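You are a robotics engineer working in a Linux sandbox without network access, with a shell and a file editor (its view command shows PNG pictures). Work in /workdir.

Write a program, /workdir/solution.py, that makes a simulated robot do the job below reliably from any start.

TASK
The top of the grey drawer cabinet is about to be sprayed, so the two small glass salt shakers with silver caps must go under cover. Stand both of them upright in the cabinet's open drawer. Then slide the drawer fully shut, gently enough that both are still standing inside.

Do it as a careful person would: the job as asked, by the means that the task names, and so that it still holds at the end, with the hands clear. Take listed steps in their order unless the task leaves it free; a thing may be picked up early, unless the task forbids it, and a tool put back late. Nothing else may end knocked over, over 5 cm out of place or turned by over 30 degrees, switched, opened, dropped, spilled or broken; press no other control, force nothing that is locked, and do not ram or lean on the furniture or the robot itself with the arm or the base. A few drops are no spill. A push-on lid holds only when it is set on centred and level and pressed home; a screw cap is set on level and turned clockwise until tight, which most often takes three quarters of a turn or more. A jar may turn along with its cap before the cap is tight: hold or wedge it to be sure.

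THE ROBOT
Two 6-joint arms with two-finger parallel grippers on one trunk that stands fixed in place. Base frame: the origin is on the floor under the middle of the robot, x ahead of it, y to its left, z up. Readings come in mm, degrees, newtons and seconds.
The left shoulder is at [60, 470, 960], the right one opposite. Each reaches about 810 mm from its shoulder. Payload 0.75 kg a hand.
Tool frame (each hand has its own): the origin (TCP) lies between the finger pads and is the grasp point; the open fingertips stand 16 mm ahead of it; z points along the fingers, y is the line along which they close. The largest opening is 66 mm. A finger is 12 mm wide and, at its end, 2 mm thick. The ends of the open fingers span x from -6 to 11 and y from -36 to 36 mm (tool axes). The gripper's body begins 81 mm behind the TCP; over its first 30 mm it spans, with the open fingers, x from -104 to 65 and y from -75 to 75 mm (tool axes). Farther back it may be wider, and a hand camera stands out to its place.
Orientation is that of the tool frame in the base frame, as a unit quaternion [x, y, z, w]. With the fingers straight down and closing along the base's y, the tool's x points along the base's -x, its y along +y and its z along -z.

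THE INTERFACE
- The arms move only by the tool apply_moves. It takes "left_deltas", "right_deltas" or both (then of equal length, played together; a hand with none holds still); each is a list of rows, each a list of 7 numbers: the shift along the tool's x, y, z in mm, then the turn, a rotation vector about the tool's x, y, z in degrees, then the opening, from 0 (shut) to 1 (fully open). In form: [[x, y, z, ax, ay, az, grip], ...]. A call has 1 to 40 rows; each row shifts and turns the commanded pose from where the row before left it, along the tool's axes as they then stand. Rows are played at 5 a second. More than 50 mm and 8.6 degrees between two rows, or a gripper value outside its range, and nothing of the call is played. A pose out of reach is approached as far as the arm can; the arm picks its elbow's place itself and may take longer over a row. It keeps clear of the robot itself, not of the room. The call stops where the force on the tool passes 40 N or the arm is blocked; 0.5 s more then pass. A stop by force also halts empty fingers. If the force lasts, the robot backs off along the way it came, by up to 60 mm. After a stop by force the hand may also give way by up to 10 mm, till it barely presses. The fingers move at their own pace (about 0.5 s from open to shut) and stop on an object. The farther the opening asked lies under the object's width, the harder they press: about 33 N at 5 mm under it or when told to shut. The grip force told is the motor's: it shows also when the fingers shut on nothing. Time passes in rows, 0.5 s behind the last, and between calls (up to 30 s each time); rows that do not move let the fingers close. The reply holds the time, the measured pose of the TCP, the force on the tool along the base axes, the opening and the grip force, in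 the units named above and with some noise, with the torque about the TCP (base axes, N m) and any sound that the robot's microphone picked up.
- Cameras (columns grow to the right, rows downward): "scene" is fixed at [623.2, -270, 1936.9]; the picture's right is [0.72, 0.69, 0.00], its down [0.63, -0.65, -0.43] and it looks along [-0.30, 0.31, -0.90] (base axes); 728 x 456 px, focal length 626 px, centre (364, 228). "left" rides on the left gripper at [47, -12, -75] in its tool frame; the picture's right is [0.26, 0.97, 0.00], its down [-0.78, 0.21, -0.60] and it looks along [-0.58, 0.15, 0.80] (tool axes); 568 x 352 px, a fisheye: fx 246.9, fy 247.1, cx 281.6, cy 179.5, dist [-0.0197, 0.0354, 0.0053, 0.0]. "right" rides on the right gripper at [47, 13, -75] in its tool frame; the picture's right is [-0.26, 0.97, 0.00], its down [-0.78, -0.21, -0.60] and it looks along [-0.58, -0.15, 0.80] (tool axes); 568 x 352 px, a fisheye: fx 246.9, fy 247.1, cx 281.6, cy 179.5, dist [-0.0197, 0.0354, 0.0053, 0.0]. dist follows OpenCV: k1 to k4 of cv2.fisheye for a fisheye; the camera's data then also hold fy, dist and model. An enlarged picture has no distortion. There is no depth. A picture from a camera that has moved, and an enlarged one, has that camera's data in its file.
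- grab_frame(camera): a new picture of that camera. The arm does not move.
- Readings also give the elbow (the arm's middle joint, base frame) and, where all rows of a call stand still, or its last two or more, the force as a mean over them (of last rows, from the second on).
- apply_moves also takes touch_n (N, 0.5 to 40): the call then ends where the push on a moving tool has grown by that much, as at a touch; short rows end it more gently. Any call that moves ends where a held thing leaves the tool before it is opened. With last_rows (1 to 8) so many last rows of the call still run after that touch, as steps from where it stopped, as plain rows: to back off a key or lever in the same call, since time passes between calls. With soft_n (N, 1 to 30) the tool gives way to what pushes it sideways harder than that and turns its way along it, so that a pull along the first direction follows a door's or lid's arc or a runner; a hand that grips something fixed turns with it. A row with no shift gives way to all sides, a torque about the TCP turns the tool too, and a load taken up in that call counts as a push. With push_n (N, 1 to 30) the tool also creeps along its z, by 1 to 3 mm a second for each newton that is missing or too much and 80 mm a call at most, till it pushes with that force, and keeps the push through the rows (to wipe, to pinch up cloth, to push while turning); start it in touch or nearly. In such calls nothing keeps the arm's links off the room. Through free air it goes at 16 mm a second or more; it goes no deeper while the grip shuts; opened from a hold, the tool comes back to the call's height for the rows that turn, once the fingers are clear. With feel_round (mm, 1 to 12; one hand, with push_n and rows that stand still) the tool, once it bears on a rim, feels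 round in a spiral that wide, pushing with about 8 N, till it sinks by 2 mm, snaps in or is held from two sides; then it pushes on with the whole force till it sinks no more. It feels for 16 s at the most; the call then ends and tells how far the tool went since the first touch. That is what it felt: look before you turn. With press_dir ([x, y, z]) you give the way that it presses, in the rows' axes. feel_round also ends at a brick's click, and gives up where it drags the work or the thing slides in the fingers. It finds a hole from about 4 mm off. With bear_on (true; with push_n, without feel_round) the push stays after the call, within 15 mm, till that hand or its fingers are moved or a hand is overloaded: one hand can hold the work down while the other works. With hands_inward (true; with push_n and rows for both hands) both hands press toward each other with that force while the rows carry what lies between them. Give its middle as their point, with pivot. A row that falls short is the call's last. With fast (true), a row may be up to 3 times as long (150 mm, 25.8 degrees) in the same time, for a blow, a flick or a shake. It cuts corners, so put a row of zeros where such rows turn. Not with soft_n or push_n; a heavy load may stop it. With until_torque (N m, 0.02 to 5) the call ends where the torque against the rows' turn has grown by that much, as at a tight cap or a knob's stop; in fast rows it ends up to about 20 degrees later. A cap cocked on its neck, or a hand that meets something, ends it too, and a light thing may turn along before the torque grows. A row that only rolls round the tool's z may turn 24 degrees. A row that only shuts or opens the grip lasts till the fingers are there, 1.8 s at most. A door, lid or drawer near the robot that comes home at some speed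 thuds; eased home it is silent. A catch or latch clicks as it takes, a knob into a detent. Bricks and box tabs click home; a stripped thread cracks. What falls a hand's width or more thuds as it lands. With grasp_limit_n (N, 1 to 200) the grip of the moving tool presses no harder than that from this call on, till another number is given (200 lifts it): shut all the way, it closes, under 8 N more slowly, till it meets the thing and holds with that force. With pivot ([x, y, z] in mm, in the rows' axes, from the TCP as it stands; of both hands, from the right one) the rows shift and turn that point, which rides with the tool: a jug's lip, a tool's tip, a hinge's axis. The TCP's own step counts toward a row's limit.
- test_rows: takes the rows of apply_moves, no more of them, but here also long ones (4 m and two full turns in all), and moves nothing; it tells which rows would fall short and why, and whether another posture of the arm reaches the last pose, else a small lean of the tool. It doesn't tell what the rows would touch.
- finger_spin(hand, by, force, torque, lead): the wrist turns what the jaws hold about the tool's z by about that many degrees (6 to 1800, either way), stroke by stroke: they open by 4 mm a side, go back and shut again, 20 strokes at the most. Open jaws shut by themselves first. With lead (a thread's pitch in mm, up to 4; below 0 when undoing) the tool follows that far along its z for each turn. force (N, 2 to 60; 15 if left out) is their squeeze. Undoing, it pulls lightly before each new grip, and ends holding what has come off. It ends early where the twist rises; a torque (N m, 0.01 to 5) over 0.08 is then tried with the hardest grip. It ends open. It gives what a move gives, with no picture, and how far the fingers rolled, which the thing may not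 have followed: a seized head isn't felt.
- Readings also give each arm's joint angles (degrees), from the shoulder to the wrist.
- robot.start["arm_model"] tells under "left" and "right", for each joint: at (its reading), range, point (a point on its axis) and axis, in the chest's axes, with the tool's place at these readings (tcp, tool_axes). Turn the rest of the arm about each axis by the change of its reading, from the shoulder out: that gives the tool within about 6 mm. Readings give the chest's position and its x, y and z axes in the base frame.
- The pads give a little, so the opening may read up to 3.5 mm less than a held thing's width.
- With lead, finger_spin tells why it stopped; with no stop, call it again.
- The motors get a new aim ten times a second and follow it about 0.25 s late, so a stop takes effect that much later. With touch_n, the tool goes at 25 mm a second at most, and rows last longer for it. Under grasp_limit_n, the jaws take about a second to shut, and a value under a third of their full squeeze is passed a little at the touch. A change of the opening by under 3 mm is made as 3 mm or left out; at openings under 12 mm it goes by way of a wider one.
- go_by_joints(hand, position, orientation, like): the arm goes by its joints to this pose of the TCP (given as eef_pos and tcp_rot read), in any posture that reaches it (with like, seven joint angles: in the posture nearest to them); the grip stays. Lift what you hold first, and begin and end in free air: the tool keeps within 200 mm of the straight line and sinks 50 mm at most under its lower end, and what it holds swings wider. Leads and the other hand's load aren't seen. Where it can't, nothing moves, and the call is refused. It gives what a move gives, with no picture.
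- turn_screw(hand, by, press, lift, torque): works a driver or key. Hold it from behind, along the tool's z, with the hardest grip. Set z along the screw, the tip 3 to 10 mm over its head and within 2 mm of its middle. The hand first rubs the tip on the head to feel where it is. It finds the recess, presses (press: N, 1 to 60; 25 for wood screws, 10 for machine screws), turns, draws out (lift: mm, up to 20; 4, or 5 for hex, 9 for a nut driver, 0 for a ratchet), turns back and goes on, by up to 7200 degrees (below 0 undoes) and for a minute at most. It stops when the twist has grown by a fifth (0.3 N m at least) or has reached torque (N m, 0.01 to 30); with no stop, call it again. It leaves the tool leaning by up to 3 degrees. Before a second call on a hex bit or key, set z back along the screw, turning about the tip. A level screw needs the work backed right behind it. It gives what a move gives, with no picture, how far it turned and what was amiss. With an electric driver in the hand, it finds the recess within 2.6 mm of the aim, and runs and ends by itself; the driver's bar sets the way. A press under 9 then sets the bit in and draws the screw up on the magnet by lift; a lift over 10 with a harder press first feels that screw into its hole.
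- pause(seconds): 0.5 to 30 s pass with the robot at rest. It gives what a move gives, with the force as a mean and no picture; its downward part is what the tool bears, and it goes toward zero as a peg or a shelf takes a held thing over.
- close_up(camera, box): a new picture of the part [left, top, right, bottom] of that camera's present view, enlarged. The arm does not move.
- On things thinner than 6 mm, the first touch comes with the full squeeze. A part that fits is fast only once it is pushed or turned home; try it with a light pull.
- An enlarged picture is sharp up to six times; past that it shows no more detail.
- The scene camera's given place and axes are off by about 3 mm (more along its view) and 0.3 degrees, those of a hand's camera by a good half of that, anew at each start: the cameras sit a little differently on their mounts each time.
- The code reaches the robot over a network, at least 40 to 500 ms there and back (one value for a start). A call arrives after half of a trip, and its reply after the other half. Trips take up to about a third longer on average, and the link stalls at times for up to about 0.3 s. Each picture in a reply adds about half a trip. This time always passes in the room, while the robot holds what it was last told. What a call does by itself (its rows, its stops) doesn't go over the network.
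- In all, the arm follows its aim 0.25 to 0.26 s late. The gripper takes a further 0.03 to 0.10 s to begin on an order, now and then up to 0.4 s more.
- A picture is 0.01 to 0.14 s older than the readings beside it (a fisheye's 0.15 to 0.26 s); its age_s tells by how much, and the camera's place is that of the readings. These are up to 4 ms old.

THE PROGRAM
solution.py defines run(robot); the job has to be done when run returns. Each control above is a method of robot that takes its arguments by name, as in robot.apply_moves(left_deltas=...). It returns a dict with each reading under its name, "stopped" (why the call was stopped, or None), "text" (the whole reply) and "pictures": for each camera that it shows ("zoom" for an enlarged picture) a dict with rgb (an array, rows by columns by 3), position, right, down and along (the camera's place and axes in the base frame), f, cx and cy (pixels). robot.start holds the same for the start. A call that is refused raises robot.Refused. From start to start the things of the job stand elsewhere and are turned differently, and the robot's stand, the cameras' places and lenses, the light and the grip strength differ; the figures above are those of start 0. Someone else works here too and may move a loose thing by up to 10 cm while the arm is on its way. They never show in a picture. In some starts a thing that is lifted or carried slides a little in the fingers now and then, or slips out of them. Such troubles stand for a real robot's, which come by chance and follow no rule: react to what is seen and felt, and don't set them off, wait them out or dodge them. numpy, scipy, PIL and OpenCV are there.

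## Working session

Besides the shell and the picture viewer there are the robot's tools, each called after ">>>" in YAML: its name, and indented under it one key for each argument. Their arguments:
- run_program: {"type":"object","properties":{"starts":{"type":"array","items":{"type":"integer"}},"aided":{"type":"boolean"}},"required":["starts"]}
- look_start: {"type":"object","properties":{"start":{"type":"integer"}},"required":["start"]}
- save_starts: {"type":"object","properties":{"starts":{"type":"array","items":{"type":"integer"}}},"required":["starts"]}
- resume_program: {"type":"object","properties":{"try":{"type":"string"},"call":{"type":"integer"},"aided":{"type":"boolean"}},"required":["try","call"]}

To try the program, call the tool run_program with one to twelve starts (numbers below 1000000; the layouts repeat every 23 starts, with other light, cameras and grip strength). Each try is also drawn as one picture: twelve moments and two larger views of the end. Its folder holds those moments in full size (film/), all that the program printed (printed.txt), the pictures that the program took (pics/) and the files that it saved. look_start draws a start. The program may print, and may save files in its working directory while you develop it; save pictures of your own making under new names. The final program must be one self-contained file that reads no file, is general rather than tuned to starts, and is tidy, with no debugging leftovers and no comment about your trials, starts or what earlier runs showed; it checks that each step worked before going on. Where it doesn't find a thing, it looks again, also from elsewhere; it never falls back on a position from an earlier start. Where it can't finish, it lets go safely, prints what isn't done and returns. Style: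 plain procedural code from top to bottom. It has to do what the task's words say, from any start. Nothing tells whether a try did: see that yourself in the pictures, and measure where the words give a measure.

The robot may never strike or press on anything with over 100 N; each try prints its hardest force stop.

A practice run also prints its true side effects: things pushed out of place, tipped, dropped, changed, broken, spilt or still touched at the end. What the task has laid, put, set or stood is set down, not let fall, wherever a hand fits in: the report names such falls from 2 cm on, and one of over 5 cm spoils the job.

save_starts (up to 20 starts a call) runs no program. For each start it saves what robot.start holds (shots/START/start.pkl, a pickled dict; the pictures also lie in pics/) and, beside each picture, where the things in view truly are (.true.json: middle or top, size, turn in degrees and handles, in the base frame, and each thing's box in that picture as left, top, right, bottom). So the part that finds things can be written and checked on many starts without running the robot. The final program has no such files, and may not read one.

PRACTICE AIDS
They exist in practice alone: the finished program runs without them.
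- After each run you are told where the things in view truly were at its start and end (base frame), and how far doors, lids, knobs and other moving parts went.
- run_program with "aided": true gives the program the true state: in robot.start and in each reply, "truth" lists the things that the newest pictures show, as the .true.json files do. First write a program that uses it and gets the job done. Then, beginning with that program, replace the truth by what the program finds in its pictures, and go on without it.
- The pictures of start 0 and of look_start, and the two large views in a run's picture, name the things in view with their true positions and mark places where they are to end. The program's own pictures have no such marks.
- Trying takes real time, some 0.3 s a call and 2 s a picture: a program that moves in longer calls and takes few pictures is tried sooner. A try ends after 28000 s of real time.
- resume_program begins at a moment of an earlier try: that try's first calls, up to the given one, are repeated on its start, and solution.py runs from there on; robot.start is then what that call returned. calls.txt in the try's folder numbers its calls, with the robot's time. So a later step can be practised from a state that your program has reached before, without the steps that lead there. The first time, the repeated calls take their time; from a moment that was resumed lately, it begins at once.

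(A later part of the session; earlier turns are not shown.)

```bash
cd /workdir && cat build.sh && wc -l src/*.py && cat src/0_head.py src/1_motion.py
```

```text
#!/bin/sh
cd /workdir; cat src/[0-9]*.py > prog.py
if [ "$1" = final ]; then grep -v '# dbg$' prog.py > solution.py; else cat prog.py harness.py $1 > solution.py; fi
   76 src/0_head.py
  137 src/1_motion.py
  243 src/2_vision.py
  126 src/3_plan.py
  312 src/4_job.py
  894 total
"""Stand two salt shakers in the cabinet's open drawer, then ease the drawer shut.

Units are mm and degrees. The cabinet's frame has its origin on the floor under the middle of the
top's front edge, with a pointing into the cabinet and b to the left. A hand's pose is given by a
heading and by a tilt of the fingers forward from straight down.
"""
import cv2
import numpy as np
from scipy.spatial.transform import Rotation

UP = np.array([0.0, 0.0, 1.0])
SHOULDER = {"left": np.array([60.0, 470.0, 960.0]), "right": np.array([60.0, -470.0, 960.0])}
UPPER_ARM, FOREARM, HAND_LENGTH = 305.9, 300.0, 200.0
LAG = np.array([[-0.25, -0.35, -0.5, 0.2, 0.3, -0.17], [0.05, 1.7, 0.3, 0.35, 0.7, 0.0]])
ERROR_SPREAD = np.array([1.0, 1.0, 1.0, 2.2, 1.8, 1.8, 5.0, 5.0, 2.0])

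TOP_Z, PLATE_Z, RIM_Z, PUSH_Z, HANDLE_Z, FLOOR_Z = 900.0, 864.0, 850.0, 843.0, 820.0, 764.0
TOP_DEPTH, TOP_HALF_WIDTH, PLATE_FACE = 322.0, 342.0, 2.5
SHAKER_HEIGHT, CAP_HEIGHT, GRIP_HEIGHT = 73.0, 60.0, 55.0
OPEN, RELEASE, LOW_LIFT, HIGH_LIFT = 66.0, 48.0, 45.0, 100.0
STEP_UP, THIN_BAR, BLUE_EDGE = 0, 1, 2


# Geometry

def unit(v):
    return v / (np.linalg.norm(v, axis=-1, keepdims=True) + 1e-9)


def turn(axis, degrees):
    return Rotation.from_rotvec(np.multiply.outer(degrees, np.eye(3)[axis]), degrees=True).as_matrix()


def bearing(v):
    return np.degrees(np.arctan2(v[..., 1], v[..., 0]))


def tool_axes(heading, tilt):
    return turn(2, heading) @ turn(1, 180 - tilt)


def lattice(xs, ys, zs, step):
    ticks = [np.linspace(lo, hi, int(np.ceil((hi - lo) / step)) + 1) for lo, hi in (xs, ys, zs)]
    return np.stack(np.meshgrid(*ticks, indexing="ij"), -1).reshape(-1, 3)


def to_base(cab, points):
    return np.asarray(points, float) @ turn(2, cab[2]).T + [cab[0], cab[1], 0]


def to_cabinet(cab, points):
    return (np.asarray(points, float) - [cab[0], cab[1], 0]) @ turn(2, cab[2])


def joints_for(hand, p, axes):
    wrist = p - HAND_LENGTH * axes[..., 2] - SHOULDER[hand]
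    d = np.linalg.norm(wrist, axis=-1)
    inner = np.arccos(np.clip((UPPER_ARM**2 + d * d - FOREARM**2) / (2 * UPPER_ARM * d), -1, 1))
    elbow = np.degrees(np.arccos(np.clip((d * d - UPPER_ARM**2 - FOREARM**2) / (2 * UPPER_ARM * FOREARM), -1, 1)))
    shoulder = np.degrees(np.arccos(wrist[..., 2] / d) - inner)
    m = turn(1, -shoulder - elbow) @ turn(2, -bearing(wrist)) @ axes
    pitch = np.degrees(np.arccos(np.clip(m[..., 2, 2], -1, 1)))
    return np.stack([bearing(wrist), shoulder, elbow, bearing(m[..., 2]), pitch, bearing(m[..., 2, :] * [-1, 1, 0])], -1)


def pose_for(hand, q):
    upper = turn(2, q[..., 0]) @ turn(1, q[..., 1])
    fore = upper @ turn(1, q[..., 2])
    axes = fore @ turn(2, q[..., 3]) @ turn(1, q[..., 4]) @ turn(2, q[..., 5])
    return SHOULDER[hand] + UPPER_ARM * upper[..., 2] + FOREARM * fore[..., 2] + HAND_LENGTH * axes[..., 2], axes


def ease(hand, p, axes):
    """How far a pose is from the stretched arm, the straight wrist and the joints' ends, weighed like a gap in mm."""
    _, _, elbow, twist, pitch, roll = np.moveaxis(joints_for(hand, p, axes), -1, 0)
    return 0.6 * np.min([1.3 * (elbow - 24), 145 - elbow, pitch - 10, 122 - pitch, 130 - abs(twist), 165 - abs(roll)], 0)


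# Moving an arm

def new_arm(robot, hand):
    arm = {"hand": hand, "opening": OPEN, "lag": LAG.copy(), "errors": np.zeros(9), "views": [], "hold": None}
    take_reading(arm, robot.start)
    arm["aim"] = arm["q"].copy()
    arm["eye"] = carried(robot.start["pictures"][hand], arm["p"], arm["axes"], np.zeros(3), np.eye(3))
    return arm


def take_reading(arm, reply):
    hand = arm["hand"]
    arm["q"] = joints_for(hand, np.array(reply[hand + "_eef_pos"]), Rotation.from_quat(reply[hand + "_tcp_rot"]).as_matrix())
    arm["p"], arm["axes"] = true_pose(arm, arm["q"], arm["errors"])
    arm["width"] = reply[hand + "_grip_width"]
    arm["force"] = np.array(reply[hand + "_contact_force"], float)


def true_pose(arm, q, errors):
    """The tool's pose at these motor angles, given six joint offsets and a shift."""
    p, axes = pose_for(arm["hand"], q + errors[..., :6])
    return p + errors[..., 6:], axes


def motor_angles(arm, p, axes):
    return joints_for(arm["hand"], p - arm["errors"][6:], axes) - arm["errors"][:6]


def send(robot, arm, rows, aim):
    """Play rows that end at the aim, with the opening as it is. True if nothing stopped them."""
    rows = [[*map(float, row), arm["opening"] / OPEN] for row in rows]
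    for i in range(0, len(rows), 40):
        reply = robot.apply_moves(**{arm["hand"] + "_deltas": rows[i:i + 40]})
        if reply["stopped"]:
            break
    take_reading(arm, reply)
    arm["aim"] = arm["q"].copy() if reply["stopped"] else aim
    return not reply["stopped"]


def play(robot, arm, path):
    """Run a path of motor angles, leading each joint by its frictional lag, which is learnt on the way."""
    p, axes = pose_for(arm["hand"], arm["aim"])
    aim, before, sense, rows = arm["aim"], arm["q"], np.zeros(6), []
    for q in path:
        moving = np.abs(q - before) > 0.06
        sense = np.where(moving, np.sign(q - before), sense)
        aim = np.where(moving, q - np.where(sense > 0, *arm["lag"]), aim)
        before = np.where(moving, q, before)
        p1, axes1 = pose_for(arm["hand"], aim)
        spin = Rotation.from_matrix(axes.T @ axes1).as_rotvec(degrees=True)
        n = int(max(np.linalg.norm(p1 - p) / 48, np.linalg.norm(spin) / 8.3)) + 1
        for _ in range(n):
            rows.append([*(axes.T @ (p1 - p) / n), *(spin / n)])
            axes = axes @ Rotation.from_rotvec(spin / n, degrees=True).as_matrix()
        p, axes = p1, axes1
    if not send(robot, arm, [*rows, np.zeros(6)], aim):
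        return False
    arm["lag"] = np.where([sense > 0, sense < 0], np.clip(arm["q"] - aim, LAG - 1.5, LAG + 1.5), arm["lag"])
    return True


def creep(robot, arm, shift, step):
    """Shift the aim evenly, by so many mm a row and whatever the tool meets."""
    p, axes = pose_for(arm["hand"], arm["aim"])
    n = int(np.ceil(np.linalg.norm(shift) / step))
    return send(robot, arm, [[*(shift @ axes / n), 0, 0, 0]] * n, joints_for(arm["hand"], p + shift, axes))


def move(robot, arm, p, axes, step=20):
    """Take the tool along a straight line, by so many mm a row."""
    spin = Rotation.from_matrix(arm["axes"].T @ axes).as_rotvec(degrees=True)
    n = int(max(np.linalg.norm(p - arm["p"]), 4 * np.linalg.norm(spin)) / step) + 1
    t = np.arange(1, n + 1)[:, None] / n
    turned = arm["axes"] @ Rotation.from_rotvec(t * spin, degrees=True).as_matrix()
    return play(robot, arm, motor_angles(arm, arm["p"] + t * (p - arm["p"]), turned))


def settle(robot, arm, p, axes, within, step):
    for _ in range(6):
        if not move(robot, arm, p, axes, step):
            return False
        if np.linalg.norm(arm["p"] - p) < within:
            break
    return np.linalg.norm(arm["p"] - p) < within + 10


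def move_away(robot, arm, shift, step):
    """Shift the tool into free air. Friction alone can stop a stretched arm, so a stop is not final."""
    p, axes = arm["p"] + shift, arm["axes"]
    return any(move(robot, arm, p, axes, step) for _ in range(3))


def feel_along(robot, arm, way, distance, step):
    """Creep on until the tool no longer follows its aim. True if it met something within the distance."""
    behind, resting = 0, arm["force"]
    for _ in range(int(distance / 2.5)):
        before = arm["p"]
        if not creep(robot, arm, 2.5 * way, step):
            return True
        gain = (arm["p"] - before) @ way
        behind, resting = (behind + 2.5 - gain, resting) if gain < 1.2 else (0, arm["force"])
        print("  feel", arm["p"].round(1), round(behind, 1), round((resting - arm["force"]) @ way, 1), round(np.linalg.norm(arm["force"])))  # dbg
        if behind > 5.5 or (behind > 3 and (resting - arm["force"]) @ way > 5):
            return True
    return False


def swing(robot, arm, *postures):
    path, q = [], arm["q"]
    for goal in postures:
        n = int(np.abs(goal - q).max() / 4.5) + 1
        path += [q + (goal - q) * t for t in np.arange(1, n + 1) / n]
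        q = goal
    return play(robot, arm, path)


def tucked(arm, heading):
    return joints_for(arm["hand"], SHOULDER[arm["hand"]] + turn(2, heading) @ [190, 0, 170], tool_axes(heading, 10))


def park(robot, arm, outward=0):
    heading = outward * np.sign(SHOULDER[arm["hand"]][1])
    return any(swing(robot, arm, tucked(arm, arm["q"][0]), tucked(arm, heading)) for _ in range(2))


def reach_out(robot, arm, p, axes):
    """Turn the drawn-in arm toward a pose in free air and only then stretch it."""
    q = motor_angles(arm, p, axes)
    return swing(robot, arm, tucked(arm, arm["q"][0]), tucked(arm, q[0]), q)


def set_opening(robot, arm, opening):
    arm["opening"] = opening
    send(robot, arm, np.zeros((4, 6)), arm["aim"])
```

```bash
cd /workdir && cat src/2_vision.py
```

```text
# Pictures

def project(pic, points):
    q = (points - pic["position"]) @ np.array([pic["right"], pic["down"], pic["along"]]).T
    if pic.get("model") == "fisheye":
        r = np.hypot(q[..., 0], q[..., 1]) + 1e-9
        t = np.arctan2(r, q[..., 2])
        scale = t * np.polyval([*pic["dist"][::-1], 1], t * t) / r
    else:
        scale = 1 / np.maximum(q[..., 2], 1)
    return q[..., :2] * scale[..., None] * [pic["f"], pic.get("fy", pic["f"])] + [pic["cx"], pic["cy"]]


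def across(pic, points, tangents):
    return unit(project(pic, points + tangents) - project(pic, points))[..., ::-1] * [1, -1]


def sample(image, uv):
    return cv2.remap(image, np.ascontiguousarray(uv, np.float32), None, cv2.INTER_LINEAR, borderValue=(np.nan,) * 4)


def carried(pic, p0, axes0, p1, axes1):
    """The picture with its camera carried along from one tool pose to another."""
    spin = axes1 @ axes0.T
    return {**pic, "position": p1 + spin @ (pic["position"] - p0), **{k: spin @ pic[k] for k in ("right", "down", "along")}}


def box_round(pic, points):
    uv, size = project(pic, points), np.array(pic["rgb"].shape[1::-1])
    low = np.clip(uv.min(0), 0, size - 40)
    return [int(v) for v in (*low, *np.clip(uv.max(0), low + 40, size))]


def scene_close_up(robot, points):
    return robot.close_up(camera="scene", box=box_round(robot.start["pictures"]["scene"], points))["pictures"]["zoom"]


def hand_close_up(robot, arm, points):
    pic = robot.close_up(camera=arm["hand"], box=box_round(arm["eye"], (points - arm["p"]) @ arm["axes"]))["pictures"]["zoom"]
    return carried(pic, *pose_for(arm["hand"], arm["q"]), arm["p"], arm["axes"])


def search(score, mean, spread, blurs, count):
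    """Cross-entropy search for the parameters with the best score, from coarse to fine."""
    rng = np.random.default_rng(0)
    cov = np.diag(np.square(spread))
    for i, blur in enumerate(blurs):
        trials = rng.multivariate_normal(mean, cov, max(int(count * 0.72**i), 300))
        trials[0] = mean
        scores = score(trials, blur)
        elite = trials[np.argsort(-scores)[:max(len(trials) // 40, 18)]]
        mean, cov = elite.mean(0), 1.5 * np.cov(elite.T) + np.diag(np.square(spread)) * 1e-4
    return scores.max(), mean


# Seeing the cabinet; its pose is x, y, yaw and how far the drawer is out

def cabinet_marks():
    """Rows of: point, direction to the brighter or bluer side, kind, weight, whether it slides with the drawer."""
    lines = [((0, -330, TOP_Z), (0, 330, TOP_Z), (1, 0, 0), STEP_UP, 14, 1, 0),
             ((PLATE_FACE, -96, PLATE_Z), (PLATE_FACE, 96, PLATE_Z), (1, 0, 0), BLUE_EDGE, 10, 1, 1),
             ((16.5, -96, PLATE_Z), (16.5, 96, PLATE_Z), (-1, 0, 0), BLUE_EDGE, 10, 0.5, 1),
             ((-33, -52, HANDLE_Z), (-33, 52, HANDLE_Z), (1, 0, 0), THIN_BAR, 13, 0.5, 1)]
    for s in (-1, 1):
        lines += [((5, s * 104.3, PLATE_Z), (14, s * 104.3, PLATE_Z), (0, -s, 0), BLUE_EDGE, 3, 1, 1),
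                  ((32, s * 92.7, RIM_Z), (182, s * 92.7, RIM_Z), (0, 1, 0), THIN_BAR, 8, 1, 1),
                  ((-19, s * 67, HANDLE_Z), (-7, s * 67, HANDLE_Z), (0, 1, 0), THIN_BAR, 4, 0.5, 1),
                  ((12, s * TOP_HALF_WIDTH, TOP_Z), (212, s * TOP_HALF_WIDTH, TOP_Z), (0, -s, 0), STEP_UP, 25, 1, 0),
                  ((-33, s * 167, HANDLE_Z), (-33, s * 271, HANDLE_Z), (1, 0, 0), THIN_BAR, 13, 0.5, 0)]
    return np.array([[*p, *side, kind, weight, slides] for p0, p1, side, kind, step, weight, slides in lines
                     for p in np.linspace(p0, p1, int(np.linalg.norm(np.subtract(p1, p0)) / step) + 1)])


MARKS = cabinet_marks()


def mark_places(cabs):
    local = MARKS[:, :3] - cabs[:, 3, None, None] * MARKS[:, 8:] * [1, 0, 0]
    return local @ turn(2, -cabs[:, 2]) + (cabs[:, :3] * [1, 1, 0])[:, None], MARKS[:, 3:6] @ turn(2, -cabs[0, 2])


def cabinet_score(pic, points, sides, blur, weights=MARKS[:, 7]):
    rgb = np.log(pic["rgb"].astype(np.float32) + 12)
    grey, blue = [np.where(pic.get("hidden", False), np.nan, cv2.GaussianBlur(layer, (0, 0), blur))
                  for layer in (rgb.mean(2), 3 * (rgb[..., 2] - rgb[..., 0]))]
    uv = project(pic, points)
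    step = across(pic, points[0], np.cross(sides, UP))
    step *= np.sign(((project(pic, points[0] + sides) - uv[0]) * step).sum(1, keepdims=True)) * (1 + 1.3 * blur)
    total = 0
    for kind, layer, scale in ((STEP_UP, grey, 0.4), (THIN_BAR, grey, 0.15), (BLUE_EDGE, blue, 0.4)):
        m = MARKS[:, 6] == kind
        high, low = sample(layer, uv[:, m] + step[m]), sample(layer, uv[:, m] - step[m])
        if kind == THIN_BAR:
            high, low = sample(layer, uv[:, m]), np.maximum(high, low)
        d = np.maximum(np.nan_to_num(high - low), -0.05)
        total = total + d / (np.abs(d) + scale) @ weights[m]
    return total / weights.sum()


def fit_cabinet(pic):
    """Sweep the space in front of the robot for the cabinet and refine the best few guesses."""
    def score(cabs, blur):
        return cabinet_score(pic, *mark_places(cabs), blur)

    places, guesses, fits, tried = lattice((250, 750), (-550, 550), (0, 0), 13), [], [], []
    for yaw in range(-90, 91, 3):
        cabs = np.column_stack([places + yaw * UP, np.full(len(places), 200)])
        scores = score(cabs, 3.5)
        guesses += [(scores[i], cabs[i]) for i in np.argsort(-scores)[:10]]
    for _, cab in sorted(guesses, key=lambda guess: -guess[0]):
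        if len(tried) < 14 and all(np.linalg.norm(cab - other) > 30 for other in tried):
            tried.append(cab)
            fits.append(search(score, cab, [10, 10, 3, 12], (2.5, 2, 1.5, 1, 1, 0.8, 0.8, 0.8), 1200))
    return max(fits, key=lambda fit: fit[0])


def measure_drawer(robot, cab):
    """Bring the cabinet's pose up to date if the drawer has been nudged."""
    cabs = cab + np.outer([0, *range(-80, 40)], [0, 0, 0, 1])
    scores = cabinet_score(robot.grab_frame(camera="scene")["pictures"]["scene"], *mark_places(cabs), 0.8)
    print("  drawer", cabs[scores.argmax(), 3].round(), scores[0].round(2), scores.max().round(2))  # dbg
    if scores.max() > scores[0] + 0.04:
        cab[3] = cabs[scores.argmax(), 3]


def looks_shut(robot, cab):
    """Whether the drawer's handle is in line with the handles beside it."""
    pic = scene_close_up(robot, to_base(cab, lattice((-60, 30), (-290, 290), (800, TOP_Z), 999)))
    cabs = np.array([[*cab[:3], out] for out in np.arange(-2.5, 2.6, 0.5)])
    handle = (MARKS[:, 0] < -30) * MARKS[:, 8]
    print("shut", cabinet_score(pic, *mark_places(cabs), pic["f"] / 780, handle).round(2))  # dbg
    return cabinet_score(pic, *mark_places(cabs), pic["f"] / 780, handle).max() > 0.3


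def add_view(robot, arm, cab):
    """Keep a picture of the cabinet from the hand, with the fingers and the lens's rim masked."""
    pic = robot.grab_frame(camera=arm["hand"])["pictures"][arm["hand"]]
    rows, columns = np.indices(pic["rgb"].shape[:2])
    hidden = (np.hypot(columns - pic["cx"], rows - pic["cy"]) > 275).astype(np.uint8)
    for side in (-1, 1):
        cv2.fillConvexPoly(hidden, cv2.convexHull(project(arm["eye"], finger(side, arm["width"])).astype(np.int32)), 1)
    arm["views"].append(({**pic, "hidden": cv2.dilate(hidden, np.ones((9, 9))) > 0}, arm["q"], *mark_places(cab[None])))


def fit_errors(arm, spread, blurs):
    """Find the arm's errors at which all its pictures agree with the cabinet."""
    def score(errors, blur):
        total = -0.002 * np.square(errors / ERROR_SPREAD).sum(1)
        for pic, q, points, sides in arm["views"]:
            p, axes = pose_for(arm["hand"], q)
            true_p, true_axes = true_pose(arm, q, errors)
            total += cabinet_score(pic, (points - true_p[:, None]) @ true_axes @ axes.T + p, sides, blur)
        return total / len(arm["views"])

    best, arm["errors"] = search(score, arm["errors"], spread, [*blurs, *[0.8] * 8], 3000)
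    arm["p"], arm["axes"] = true_pose(arm, arm["q"], arm["errors"])
    return best


# Seeing a shaker; its pose is the middle of the cap and the axis from foot to cap

def shaker_outline():
    """Rows of: height, radius, angle from the side that faces the camera, whether it runs lengthwise, weight."""
    rows = [[SHAKER_HEIGHT, 7.85, a, 0, 1] for a in range(0, 360, 30)]
    rows += [[64.3, 15.6, a, 0, 0.8] for a in range(0, 360, 18)]
    rows += [[53.3, 15.6, a, 0, 1] for a in range(-80, 81, 16)]
    rows += [[0, 19.2, a, 0, 0.5] for a in range(-84, 85, 14)]
    rows += [[z, 20.85 - z / 9, a, 1, 0.5] for z in range(10, 47, 6) for a in (-86, 86)]
    rows += [[z, 15.6, a, 1, 0.5] for z in (56, 61) for a in (-86, 86)]
    return np.array(rows, float)


OUTLINE = shaker_outline()


def edge_field(pic):
    """Sharp edges as doubled-angle vectors, whatever their contrast; soft reflections drop out."""
    rgb = np.log(pic["rgb"].astype(np.float32) + 20)
    grey = rgb.mean(2, keepdims=True)
    layers = np.dstack([grey, 0.7 * cv2.GaussianBlur(rgb - grey, (0, 0), 0.8)])
    sharp = cv2.GaussianBlur(layers, (0, 0), 1.0) - cv2.GaussianBlur(layers, (0, 0), 4.0)
    gx, gy = cv2.Sobel(sharp, -1, 1, 0), cv2.Sobel(sharp, -1, 0, 1)
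    energy = (gx * gx + gy * gy).sum(2)
    grain = max(np.median(energy[grey[..., 0] <= max(np.log(262), grey.min())]), 1e-4)
    scale = 0.5 * energy + cv2.GaussianBlur(energy, (0, 0), 3) + 4 * grain
    return np.dstack([(gx * gx - gy * gy).sum(2), 2 * (gx * gy).sum(2)]) / scale[..., None]


def outline_points(pic, caps, axes):
    height, radius, angle, lengthwise, _ = OUTLINE.T[:, :, None]
    side = unit(np.cross(axes, pic["position"] - caps))[:, None]
    axes = np.broadcast_to(axes, caps.shape)[:, None]
    front = np.cross(side, axes)
    c, s = np.cos(np.radians(angle)), np.sin(np.radians(angle))
    points = caps[:, None] + (height - CAP_HEIGHT) * axes + radius * (c * front + s * side)
    return points, np.where(lengthwise, axes, c * side - s * front)


def shaker_score(pic, field, caps, axes):
    points, tangents = outline_points(pic, caps, axes)
    nx, ny = np.moveaxis(across(pic, points, tangents), -1, 0)
    edges = np.nan_to_num(sample(field, project(pic, points)))
    return (edges[..., 0] * (nx * nx - ny * ny) + edges[..., 1] * 2 * nx * ny) @ OUTLINE[:, 4] / OUTLINE[:, 4].sum()


def fit_shaker(pic, field, cap, axis, spread, blur):
    """Refine a shaker's pose; the spread is across the view, along the view and in degrees of lean."""
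    ray = unit(cap - pic["position"])
    side = unit(np.cross(axis, ray))
    shifts, leans = np.array([side, np.cross(ray, side), ray]), np.radians([side, np.cross(axis, side)])

    def score(x, blur):
        return shaker_score(pic, cv2.GaussianBlur(field, (0, 0), blur), cap + x[:, :3] @ shifts, unit(axis + x[:, 3:] @ leans))

    best, x = search(score, np.zeros(5), np.take(spread, [0, 0, 1, 2, 2]), np.geomspace(blur, 0.9, 9), 1500)
    return best, cap + x[:3] @ shifts, unit(axis + x[3:] @ leans)


def distinct(fits):
    kept = []
    for fit in sorted(fits, key=lambda fit: -fit[0]):
        if all(np.linalg.norm(fit[1] - other[1]) > 28 for other in kept):
            kept.append(fit)
    return kept


def sweep_shakers(pic, caps, axis, spread, tries):
    """The distinct fits, each as (score, cap, axis) and best first, that have the cap at one of these places."""
    field, uv = edge_field(pic), project(pic, caps)
    caps = caps[((uv > 0) & (uv < pic["rgb"].shape[1::-1])).all(1)]
    if not len(caps):
        return []
    blur = max(1.0, 1.1 * pic["f"] / np.median(np.linalg.norm(caps - pic["position"], axis=1)))
    soft = cv2.GaussianBlur(field, (0, 0), blur)
    scores = np.concatenate([shaker_score(pic, soft, caps[i:i + 4000], axis) for i in range(0, len(caps), 4000)])
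    fits = []
    for _ in range(tries):
        cap = caps[np.argmax(scores)]
        fits.append(fit_shaker(pic, field, cap, axis, spread, blur))
        scores[np.linalg.norm(caps - cap, axis=1) < 12] = -1
    return distinct([fit for fit in fits if (np.abs(caps - fit[1]) < [5, 5, 18]).all(1).any()])
```

```bash
cd /workdir && cat src/3_plan.py
```

```text
# Planning

def finger(side, opening):
    return np.array([[x, side * (opening / 2 + y), 16 - depth] for depth in range(0, 81, 8) for t in [min(1, depth / 64)]
                     for x in (-4 - 25 * t, 8 + 21 * t) for y in (0, 2 + 21 * t)])


def hand_outline(hand, opening):
    """Points on the fingers, the rail, the hand camera and the housing, in the tool's frame."""
    y = -12 if hand == "left" else 13
    return np.vstack([finger(-1, opening), finger(1, opening), lattice((-18, 22), (-77, 77), (-79, -79), 20),
                      lattice((28, 28), (-35, 35), (-200, -110), 18),
                      lattice((43, 65), (y - 13, y + 13), (-92, -70), 26), lattice((-112, -60), (-25, 25), (-137, -92), 45)])


def cabinet_gap(cab, points):
    """The least distance of points, given in the cabinet's frame, from its body and from the drawer's walls."""
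    a = -cab[3]
    boxes = [((0, -TOP_HALF_WIDTH, 0), (TOP_DEPTH, TOP_HALF_WIDTH, TOP_Z)), ((a + 2, -104, 0), (a + 17, 104, PLATE_Z)),
             ((a + 17, -95, 0), (a + 27, 95, RIM_Z)), ((a + 17, 88, 0), (0, 95, RIM_Z)), ((a + 17, -95, 0), (0, -88, RIM_Z))]
    outside = [np.maximum(low - points, points - high) for low, high in np.array(boxes)]
    return np.min([(np.linalg.norm(np.maximum(d, 0), axis=-1) + np.minimum(d.max(-1), 0)).min(-1) for d in outside], 0)


def shaker_gap(points, feet):
    gap = np.full(points.shape[:-2], 99.0)
    for foot in feet:
        side = np.maximum(np.linalg.norm((points - foot)[..., :2], axis=-1) - 18, 0)
        gap = np.minimum(gap, np.hypot(side, np.maximum(points[..., 2] - foot[2] - SHAKER_HEIGHT, 0)).min(-1))
    return gap


def before_grasp(grasp, heading, tilt, back):
    """A pose on the way to a grasp. A flat hand comes in steeper, so that the wrist stays bent."""
    axes = tool_axes(heading, tilt - max(tilt - 50, 0) * back / 100)
    return grasp - back * axes[:, 2], axes


def best_pick(hand, foot, others, tilt):
    """The room that the hand has at a standing shaker, and the heading that gives it. The arm comes nearly straight."""
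    grasp, choices = foot + GRIP_HEIGHT * UP, []
    for off in (0, -12, 12, -24, 24):
        heading = bearing(foot - SHOULDER[hand]) + off
        poses = [before_grasp(grasp, heading, tilt, back) for back in (0, 30, 100)]
        points = np.vstack([hand_outline(hand, OPEN) @ axes.T + p for p, axes in poses])
        reach = min(ease(hand, *pose) for pose in poses)
        choices.append((min(reach, shaker_gap(points, others), 22) - 0.12 * abs(off), heading))
    return max(choices)


def best_place(hand, cab, spots, others, tilt):
    """The most room that hand and shaker can have at one of the spots in the drawer, with that spot and the heading."""
    feet, outline, best = to_base(cab, spots), hand_outline(hand, RELEASE), (-99, None, 0)
    free = np.min([-20 - spots[:, 0], spots[:, 0] + cab[3] - 47, 68 - np.abs(spots[:, 1])], 0)
    for other in others:
        free = np.minimum(free, np.linalg.norm((feet - other)[:, :2], axis=1) - 40)
    for off in range(-90, 91, 10):
        points = outline @ tool_axes(off, tilt).T + GRIP_HEIGHT * UP + spots[:, None]
        reach = np.min([ease(hand, feet + z * UP, tool_axes(cab[2] + off, tilt)) for z in (GRIP_HEIGHT, 225)], 0)
        gap = np.min([free, cabinet_gap(cab, points), shaker_gap(points, [to_cabinet(cab, o) for o in others])], 0)
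        room = np.minimum(np.minimum(gap, reach), 22) + 0.02 * np.minimum(reach, 35) + 0.03 * gap
        if room.max() > best[0]:
            best = (room.max(), feet[room.argmax()], cab[2] + off)
    return best


def drawer_spots(cab):
    return lattice((60 - cab[3], -42), (-45, 45), (FLOOR_Z, FLOOR_Z), 10)


def best_way(cab, job):
    """The way to the drawer: low, past the other shaker, and over the top as far as a corner in line with the goal."""
    a, b, _ = to_cabinet(cab, job["goal"])
    outline, ways = hand_outline(job["hand"], 32), []
    for aside in range(-160, 161, 40):
        corner, end = to_base(cab, [(35, b + aside, TOP_Z), (a, b, TOP_Z)])
        feet = np.linspace([job["foot"], corner], [corner, end], 10, axis=1).reshape(-1, 3) + LOW_LIFT * UP
        gone = np.cumsum(np.linalg.norm(np.diff(feet, axis=0, prepend=feet[:1]), axis=1))
        headings = np.interp(gone, [0, gone[-1]], [job["heading"], job["goal_heading"]])
        places, axes = feet + job["grip"] * UP, tool_axes(headings, job["tilt"])
        reach = ease(job["hand"], places[2:], axes[2:]).min()
        points = outline @ axes.transpose(0, 2, 1) + places[:, None]
        gap = min(shaker_gap(points, job["others"]).min(), shaker_gap(feet, job["others"]) - 19, 50)
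        way = {"corner": corner, "corner_heading": headings[10], "reach": reach, "gap": gap}
        ways.append((min(reach, 10) + 0.15 * gap - 0.015 * abs(aside), {**way, "lift": LOW_LIFT if gap > 25 else HIGH_LIFT}))
    return max(ways, key=lambda way: way[0])[1]


def best_job(cab, foot, others, spots, tried):
    """The hand and tilt with the most room, rather not a pair that has failed here. Spare room deepens the grip.

    A far shaker needs a flat hand. If that doesn't fit into the drawer, it is stood at the corner and gripped anew.
    """
    failed = [(job["hand"], job["tilt"]) for job in tried if np.linalg.norm(job["foot"] - foot) < 20]
    jobs = [{"room": -99}]
    for hand in SHOULDER:
        for tilt in range(15, 66, 5):
            pick_room, heading = best_pick(hand, foot, others, tilt)
            if pick_room < max(2, max(job["room"] for job in jobs) - 3):
                continue
            place_room, goal, goal_heading = best_place(hand, cab, spots, others, tilt)
            job = {"hand": hand, "foot": foot, "others": others, "tilt": tilt, "heading": heading, "goal": goal,
                   "goal_heading": goal_heading, "grip": GRIP_HEIGHT - np.clip(min(pick_room, place_room) - 9, 0, 7)}
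            job.update(best_way(cab, job))
            job["regrip"] = place_room < 8 and job["gap"] > 25 and np.linalg.norm(job["corner"] - foot) > 70
            bonus = 0.1 * (pick_room + max(place_room, 0)) - 0.03 * tilt - 2 * failed.count((hand, tilt))
            jobs.append({**job, "room": min(pick_room, 8 if job["regrip"] else place_room, 2 * job["reach"]) + bonus})
            jobs[-1]["dbg"] = (round(pick_room), round(place_room), round(job["reach"]), round(job["gap"]), round(to_cabinet(cab, job["corner"])[1]), "R" * bool(job["regrip"]))  # dbg
    return max(jobs, key=lambda job: job["room"])


def plan(cab, standing, stored, tried):
    """The next move. The first of two shakers goes into a far corner, chosen so that both have room and a free way."""
    spots = drawer_spots(cab)
    if len(standing) == 1:
        return best_job(cab, standing[0], stored, spots, tried)
    choices = []
    for first, second in (standing, standing[::-1]):
        for side in (-1, 1):
            job = best_job(cab, first, [second], spots[(spots[:, 0] > -65) & (side * spots[:, 1] > 25)], tried)
            later = best_job(cab, second, [job["goal"]], spots, tried)["room"] if job["room"] > 0 else -99
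            least = min(job["room"], later)
            choices.append((least + 0.2 * (job["room"] + later) + (0.3 * job["gap"] if least > 6 else 0), job))
    return max(choices, key=lambda choice: choice[0])[1]
```

```bash
cd /workdir && cat src/4_job.py
```

```text
# Looking round

def nearest_arm(arms, cab):
    return min(arms.values(), key=lambda arm: np.linalg.norm(SHOULDER[arm["hand"]] - to_base(cab, (-100, 0, TOP_Z))))


def view_pose(arm, cab, off, tilt):
    """A pose from which the hand's camera sees the drawer and the top."""
    middle = to_base(cab, (-65, 0, 1015))
    heading = 0.5 * (bearing(middle - SHOULDER[arm["hand"]]) + cab[2]) + off
    poses = [(middle - back * turn(2, heading)[:, 0], tool_axes(heading, tilt)) for back in range(150, 260, 20)]
    return max(poses, key=lambda pose: min(ease(arm["hand"], *pose), 12))


def calibrate(robot, arm, cab):
    """Learn, once, how far the hand is from where the motors say. False if its camera doesn't see the cabinet."""
    if arm["views"]:
        return True
    for off, tilt in ((-35, 25), (0, 12), (35, 25)):
        p, axes = view_pose(arm, cab, off, tilt)
        if ease(arm["hand"], p, axes) > 3 and (move if arm["views"] else reach_out)(robot, arm, p, axes):
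            add_view(robot, arm, cab)
    score = fit_errors(arm, ERROR_SPREAD, (4, 3, 2.5, 2, 1.5, 1.2, 1, 1)) if arm["views"] else 0
    print("calibrated", arm["hand"], len(arm["views"]), round(score, 2), arm["errors"].round(1))  # dbg
    if score < 0.14:
        arm["views"], arm["errors"] = [], np.zeros(9)
    park(robot, arm)
    return bool(arm["views"])


def find_cabinet(robot, arms):
    """The cabinet's pose, found by the scene camera and confirmed by a hand's."""
    for outward in (0, 35, 70):
        for arm in arms.values():
            park(robot, arm, outward)
        score, cab = fit_cabinet(robot.grab_frame(camera="scene")["pictures"]["scene"])
        print("cabinet", round(score, 2), cab.round(1))  # dbg
        if score > 0.28 and calibrate(robot, nearest_arm(arms, cab), cab):
            return cab
    return None


def scene_sees(robot, cab, a_range, b_range, z):
    """Score and foot of each shaker that the scene camera sees standing in a part of the top or of the drawer."""
    box = lattice(np.add(a_range, (-20, 20)), np.add(b_range, (-20, 20)), (z, z + SHAKER_HEIGHT), 999)
    caps = lattice(a_range, b_range, (z + CAP_HEIGHT,) * 2, 2)
    fits = sweep_shakers(scene_close_up(robot, to_base(cab, box)), to_base(cab, caps), UP, (1.5, 0.1, 0.1), 4)
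    print("  scene", [(round(f[0], 2), to_cabinet(cab, f[1])[:2].round().tolist()) for f in fits[:3]])  # dbg
    return [(score, cap * [1, 1, 0] + z * UP) for score, cap, _ in fits if score > 0.33]


def hand_sees(robot, arm, place, radius, least):
    """Score and foot of each shaker that the hand's camera sees standing within a radius of a place."""
    wide = (-radius - 25, radius + 25)
    pic = hand_close_up(robot, arm, place + lattice(wide, wide, (0, SHAKER_HEIGHT + 10), 40))
    caps = lattice((-radius, radius), (-radius, radius), (CAP_HEIGHT, CAP_HEIGHT), 2)
    fits = sweep_shakers(pic, place + caps[np.linalg.norm(caps[:, :2], axis=1) <= radius], UP, (1.5, 4, 1), 3)
    print("  hand", radius, [(round(f[0], 2), (f[1] - CAP_HEIGHT * UP - place).round(1).tolist()) for f in fits[:3]])  # dbg
    return [(score, cap - CAP_HEIGHT * UP) for score, cap, _ in fits if score > least]


def search_by_hand(robot, arm, cab):
    """Look over the top and into the drawer from above the drawer, with a closer look at whatever may be a shaker."""
    places = [(a, b, TOP_Z) for a in (60, 180) for b in range(-240, 241, 120)] + [(-120, 0, FLOOR_Z), (-60, 0, FLOOR_Z)]
    fits = []
    if reach_out(robot, arm, *view_pose(arm, cab, 0, 12)):
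        for place in to_base(cab, places):
            for _, guess in hand_sees(robot, arm, place, 85, 0.22):
                fits += [(score, foot * [1, 1, 0] + place[2] * UP) for score, foot in hand_sees(robot, arm, guess, 12, 0.33)]
    park(robot, arm)
    return fits


def survey(robot, arms, cab):
    """The feet of the shakers that stand on the top, and of those that stand in the drawer."""
    measure_drawer(robot, cab)
    parts = [((4, TOP_DEPTH), (b - 117, b + 117), TOP_Z) for b in (-225, 0, 225)] + [((40 - cab[3], -10), (-74, 74), FLOOR_Z)]
    fits = distinct([fit for part in parts for fit in scene_sees(robot, cab, *part)])
    if len(fits) < 2:
        for arm in arms.values():
            park(robot, arm, 50)
        fits = distinct(fits + [fit for part in parts for fit in scene_sees(robot, cab, *part)])
    if len(fits) < 2:
        fits = distinct(fits + search_by_hand(robot, nearest_arm(arms, cab), cab))
    feet = [foot for _, foot in fits[:2]]
    return [foot for foot in feet if foot[2] > RIM_Z], [foot for foot in feet if foot[2] < RIM_Z]


def still_there(robot, arm, cab, foot):
    a, b, z = to_cabinet(cab, foot)
    seen = scene_sees(robot, cab, (a - 40, a + 40), (b - 40, b + 40), z) or hand_sees(robot, arm, foot, 20, 0.3)
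    print("  there", any(np.linalg.norm(other - foot) < 20 for _, other in seen))  # dbg
    return any(np.linalg.norm(other - foot) < 20 for _, other in seen)


# Holding a shaker; the hold is the cap's x and z in the tool's frame and the hand's tilt at which it stands upright

def holding(arm):
    return arm["opening"] == 0 and 24 < arm["width"] < 42


def held_poses(arm, holds):
    x, z, tilt = holds.T
    axes = -np.column_stack([np.sin(np.radians(tilt)), 0 * x, np.cos(np.radians(tilt))])
    return arm["p"] + np.column_stack([x, 0 * x, z]) @ arm["axes"].T, axes @ arm["axes"].T


def held_foot(arm):
    caps, axes = held_poses(arm, arm["hold"][None])
    return caps[0] - CAP_HEIGHT * axes[0]


def pose_to_stand(hold, foot, heading):
    axes = tool_axes(heading, hold[2])
    return foot + CAP_HEIGHT * UP - axes @ [hold[0], 0, hold[1]], axes


def check_hold(robot, arm):
    """See how the shaker sits in the fingers, where it may have slid. False if it is gone."""
    def score(trials, blur):
        caps, axes = held_poses(arm, trials[:, :3])
        fit = shaker_score(pic, cv2.GaussianBlur(field, (0, 0), blur), caps + trials[:, 3:] * arm["axes"][:, 1], axes)
        return fit - 0.003 * np.abs(trials[:, 2] - hold[2])

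    def refine(start):
        return search(score, start, [1, 1, 1.5, 1], np.geomspace(6, 2, 7), 600)

    if not holding(arm):
        print("empty", arm["width"], arm["p"].round())  # dbg
        return False
    hold = np.append(arm["hold"], 0)
    pic = hand_close_up(robot, arm, held_foot(arm) + lattice((-24, 24), (-24, 24), (-12, 72), 99))
    field, s, c = edge_field(pic), np.sin(np.radians(hold[2])), np.cos(np.radians(hold[2]))
    trials = hold + lattice((-10, 10), (-8, 38), (-24, 24), 2) @ [[c, -s, 0, 0], [s, c, 0, 0], [0, 0, 1, 0]]
    scores, fits = score(trials, 6), []
    for _ in range(3):
        start = trials[np.argmax(scores)]
        fits.append(refine(start))
        scores[np.linalg.norm((trials - start)[:, :2], axis=1) < 5] = -1
    (same, near), (best, slid) = refine(hold), max(fits, key=lambda fit: fit[0])
    print("  hold", round(same, 2), (near - hold).round(1), round(best, 2), (slid - hold).round(1), arm["width"])  # dbg
    if best > max(same + 0.08, 0.2): print("slid", (slid - hold).round(1), arm["p"][2].round())  # dbg
    x, z, tilt, _ = slid if best > max(same + 0.08, 0.2) else (hold + near) / 2 if same > 0.18 else hold
    arm["hold"] = np.array([x, z, tilt if abs(tilt - hold[2]) > 15 else hold[2]])
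    return True


# Moving a shaker

def approach(robot, arm, cab, job, watched):
    """Bring the open fingers round the shaker by sight. False if it or a watched one is no longer where it was."""
    def pose(back):
        return before_grasp(job["foot"] + job["grip"] * UP, job["heading"], job["tilt"], back)

    set_opening(robot, arm, OPEN)
    if not reach_out(robot, arm, *pose(100)):
        return False
    for back, radius in ((100, 25), (55, 15), (25, 10), *[(0, 10)] * 4):
        if not settle(robot, arm, *pose(back), 1.5 + back / 20, 10):
            return False
        seen = [foot for score, foot in hand_sees(robot, arm, job["foot"], radius, 0.2)
                if score > 0.28 or np.linalg.norm(foot - job["foot"]) < 6]
        if not seen or (back == 55 and not all(still_there(robot, arm, cab, foot) for foot in watched)):
            return False
        job["foot"] = min(seen, key=lambda foot: np.linalg.norm(foot - job["foot"]))
        miss = np.abs((job["foot"] + job["grip"] * UP - arm["p"]) @ arm["axes"]).max()
        if miss < 3.5:
            break
    print("  at grasp", miss.round(1))  # dbg
    return miss < 6


def rise(robot, arm, height):
    """Lift the tool, drawing it back as far as the arm's reach needs."""
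    forward = unit((arm["p"] - SHOULDER[arm["hand"]]) * [1, 1, 0])
    shifts = [height * (UP - slope * forward) for slope in (0, 0.25, 0.5)]
    move_away(robot, arm, max(shifts, key=lambda shift: min(ease(arm["hand"], arm["p"] + shift, arm["axes"]), 14)), 8)


def carry(robot, arm, foot, heading, within=3, step=10):
    return check_hold(robot, arm) and settle(robot, arm, *pose_to_stand(arm["hold"], foot, heading), within, step)


def bring_to_corner(robot, arm, job, slack):
    """Grip the shaker, lift it and carry it to the corner of its way. False if it slides by more than the slack."""
    def firm():
        return check_hold(robot, arm) and np.linalg.norm(arm["hold"][:2] - [x, z]) < slack

    x, _, z = (job["foot"] + CAP_HEIGHT * UP - arm["p"]) @ arm["axes"]
    arm["hold"] = np.array([x, z, np.degrees(np.arctan2(-arm["axes"][2, 0], -arm["axes"][2, 2]))])
    set_opening(robot, arm, 0)
    for _ in range(6):
        if not firm():
            return False
        short = job["foot"][2] + job["lift"] - held_foot(arm)[2]
        if short < 8:
            pose = pose_to_stand(arm["hold"], job["corner"] + job["lift"] * UP, job["corner_heading"])
            return settle(robot, arm, *pose, 20, 14) and firm()
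        rise(robot, arm, min(short, 45))
    return False


def set_down(robot, arm, foot, heading):
    """Lower the held shaker from just over a place until it bears. True if it does so at that place."""
    if not (carry(robot, arm, foot + 16 * UP, heading) and move(robot, arm, *pose_to_stand(arm["hold"], foot + 9 * UP, heading), 3)):
        return False
    touched = feel_along(robot, arm, -UP, 32, 1.3)
    print("  stood at", (held_foot(arm) - foot).round(1), touched)  # dbg
    return touched and check_hold(robot, arm) and np.abs(held_foot(arm) - foot).max() < 16


def stand_in_drawer(robot, arm, cab, job):
    """Lower the held shaker, sighting on the drawer on the way. True if it comes to rest on the drawer's floor."""
    goal, heading = job["goal"], job["goal_heading"]
    if not settle(robot, arm, *pose_to_stand(arm["hold"], goal + (TOP_Z + job["lift"] - FLOOR_Z) * UP, heading), 25, 16):
        return False
    for height in (150, 105, 40):
        if not carry(robot, arm, goal + height * UP, heading):
            return False
        if height > 100:
            add_view(robot, arm, cab)
            fit_errors(arm, ERROR_SPREAD / 5, (2, 1.5, 1.2, 1))
    return set_down(robot, arm, goal, heading)


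def put_back(robot, arm, job):
    """Return the held shaker, by the way it came, to where it stood. True if it comes to rest there."""
    if np.linalg.norm((held_foot(arm) - job["foot"])[:2]) > 45:
        move_away(robot, arm, max(TOP_Z + job["lift"] - held_foot(arm)[2], 0) * UP, 10)
        carry(robot, arm, job["corner"] + job["lift"] * UP, job["corner_heading"], 20, 14)
        carry(robot, arm, job["foot"] + job["lift"] * UP, job["heading"], 10, 14)
    return any(set_down(robot, arm, job["foot"], job["heading"]) for _ in range(3))


def withdraw(robot, arm):
    """Let go and park the arm: straight up out of the drawer, or backward off the top."""
    set_opening(robot, arm, max(arm["opening"], RELEASE))
    if arm["p"][2] < TOP_Z + 30:
        move_away(robot, arm, 40 * UP, 6)
        move_away(robot, arm, (985 - arm["p"][2]) * UP, 20)
    move_away(robot, arm, max(1040 - arm["p"][2], 0) * (0.3 * UP - arm["axes"][:, 2]), 12)
    park(robot, arm)


def stow_both(robot, arms, cab):
    """Look, move one shaker and look again, until both are seen standing in the drawer."""
    tried = []
    for attempt in range(10):
        standing, stored = survey(robot, arms, cab)
        if not standing:
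            return len(stored) == 2
        job = plan(cab, standing, stored, tried)
        if job["room"] < 0:
            return False
        print("job", job["hand"], job["tilt"], job["dbg"], to_cabinet(cab, job["foot"])[:2].round(), to_cabinet(cab, job["goal"])[:2].round(), round(job["goal_heading"] - cab[2]), job["lift"])  # dbg
        arm = arms[job["hand"]]
        earlier = tried[-1]["others"] if tried else []
        watched = [foot for foot in job["others"] if all(np.linalg.norm(foot - seen) > 10 for seen in earlier)]
        tried.append(job)
        if calibrate(robot, arm, cab) and approach(robot, arm, cab, job, watched):
            stood = bring_to_corner(robot, arm, job, 12 if attempt < 5 else 40)
            if stood and job["regrip"]:
                stood = set_down(robot, arm, job["corner"], job["corner_heading"])
            elif stood:
                stood = stand_in_drawer(robot, arm, cab, job)
            if not stood and holding(arm) and not put_back(robot, arm, job) and holding(arm):
                return False
        withdraw(robot, arm)
    return len(survey(robot, arms, cab)[1]) == 2


# Shutting the drawer

def shut_drawer(robot, arm, cab):
    """Push the drawer's front with the fingertips, above the handle, and ease it home."""
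    def tip_at(a, z):
        return to_base(cab, (a, 0, z)) - 16 * axes[:, 2]

    face, inward = PLATE_FACE - cab[3], turn(2, cab[2])[:, 0]
    way = to_base(cab, [(face - 30, 0, 960), (face - 30, 0, PUSH_Z), (0, 0, PUSH_Z), (-80, 0, 960)])
    choices = [(min(ease(arm["hand"], way, tool_axes(cab[2] + off, tilt)).min(), 22) - 0.1 * abs(off) - 0.2 * abs(tilt - 40), off, tilt)
               for off in (0, -10, 10, -20, 20) for tilt in (35, 40, 45, 50)]
    _, off, tilt = max(choices)
    print("push", arm["hand"], max(choices))  # dbg
    axes = tool_axes(cab[2] + off, tilt)
    set_opening(robot, arm, 14)
    home = (reach_out(robot, arm, tip_at(face - 20, 950), axes)
            and settle(robot, arm, tip_at(face - 20, PLATE_Z), axes, 3, 12)
            and settle(robot, arm, tip_at(face - 12, PUSH_Z), axes, 3, 6)
            and all(move(robot, arm, tip_at(a, PUSH_Z), axes, step) for a, step in ((face + 10, 3), (-40, 8), (-22, 4)))
            and creep(robot, arm, 14 * inward, 1)
            and feel_along(robot, arm, inward, 35, 0.5))
    print("  tip", to_cabinet(cab, arm["p"] + 16 * axes[:, 2]).round(1))  # dbg
    move_away(robot, arm, 32 * UP - 40 * inward, 8)
    move_away(robot, arm, 105 * UP - 55 * inward, 20)
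    park(robot, arm)
    return home and looks_shut(robot, cab)


def run(robot):
    arms = {hand: new_arm(robot, hand) for hand in SHOULDER}
    cab = find_cabinet(robot, arms)
    if cab is None:
        print("Not done: the cabinet was not found, so nothing was moved.")
    elif not stow_both(robot, arms, cab):
        print("Not done: the two shakers are not both standing in the drawer, so it was left open.")
    elif not any(shut_drawer(robot, nearest_arm(arms, cab), cab) for _ in range(3)):
        print("Not done: both shakers stand in the drawer, but it is not seen to be fully shut.")
    else:
        print("Done: both shakers stand in the drawer and it is shut.")
```

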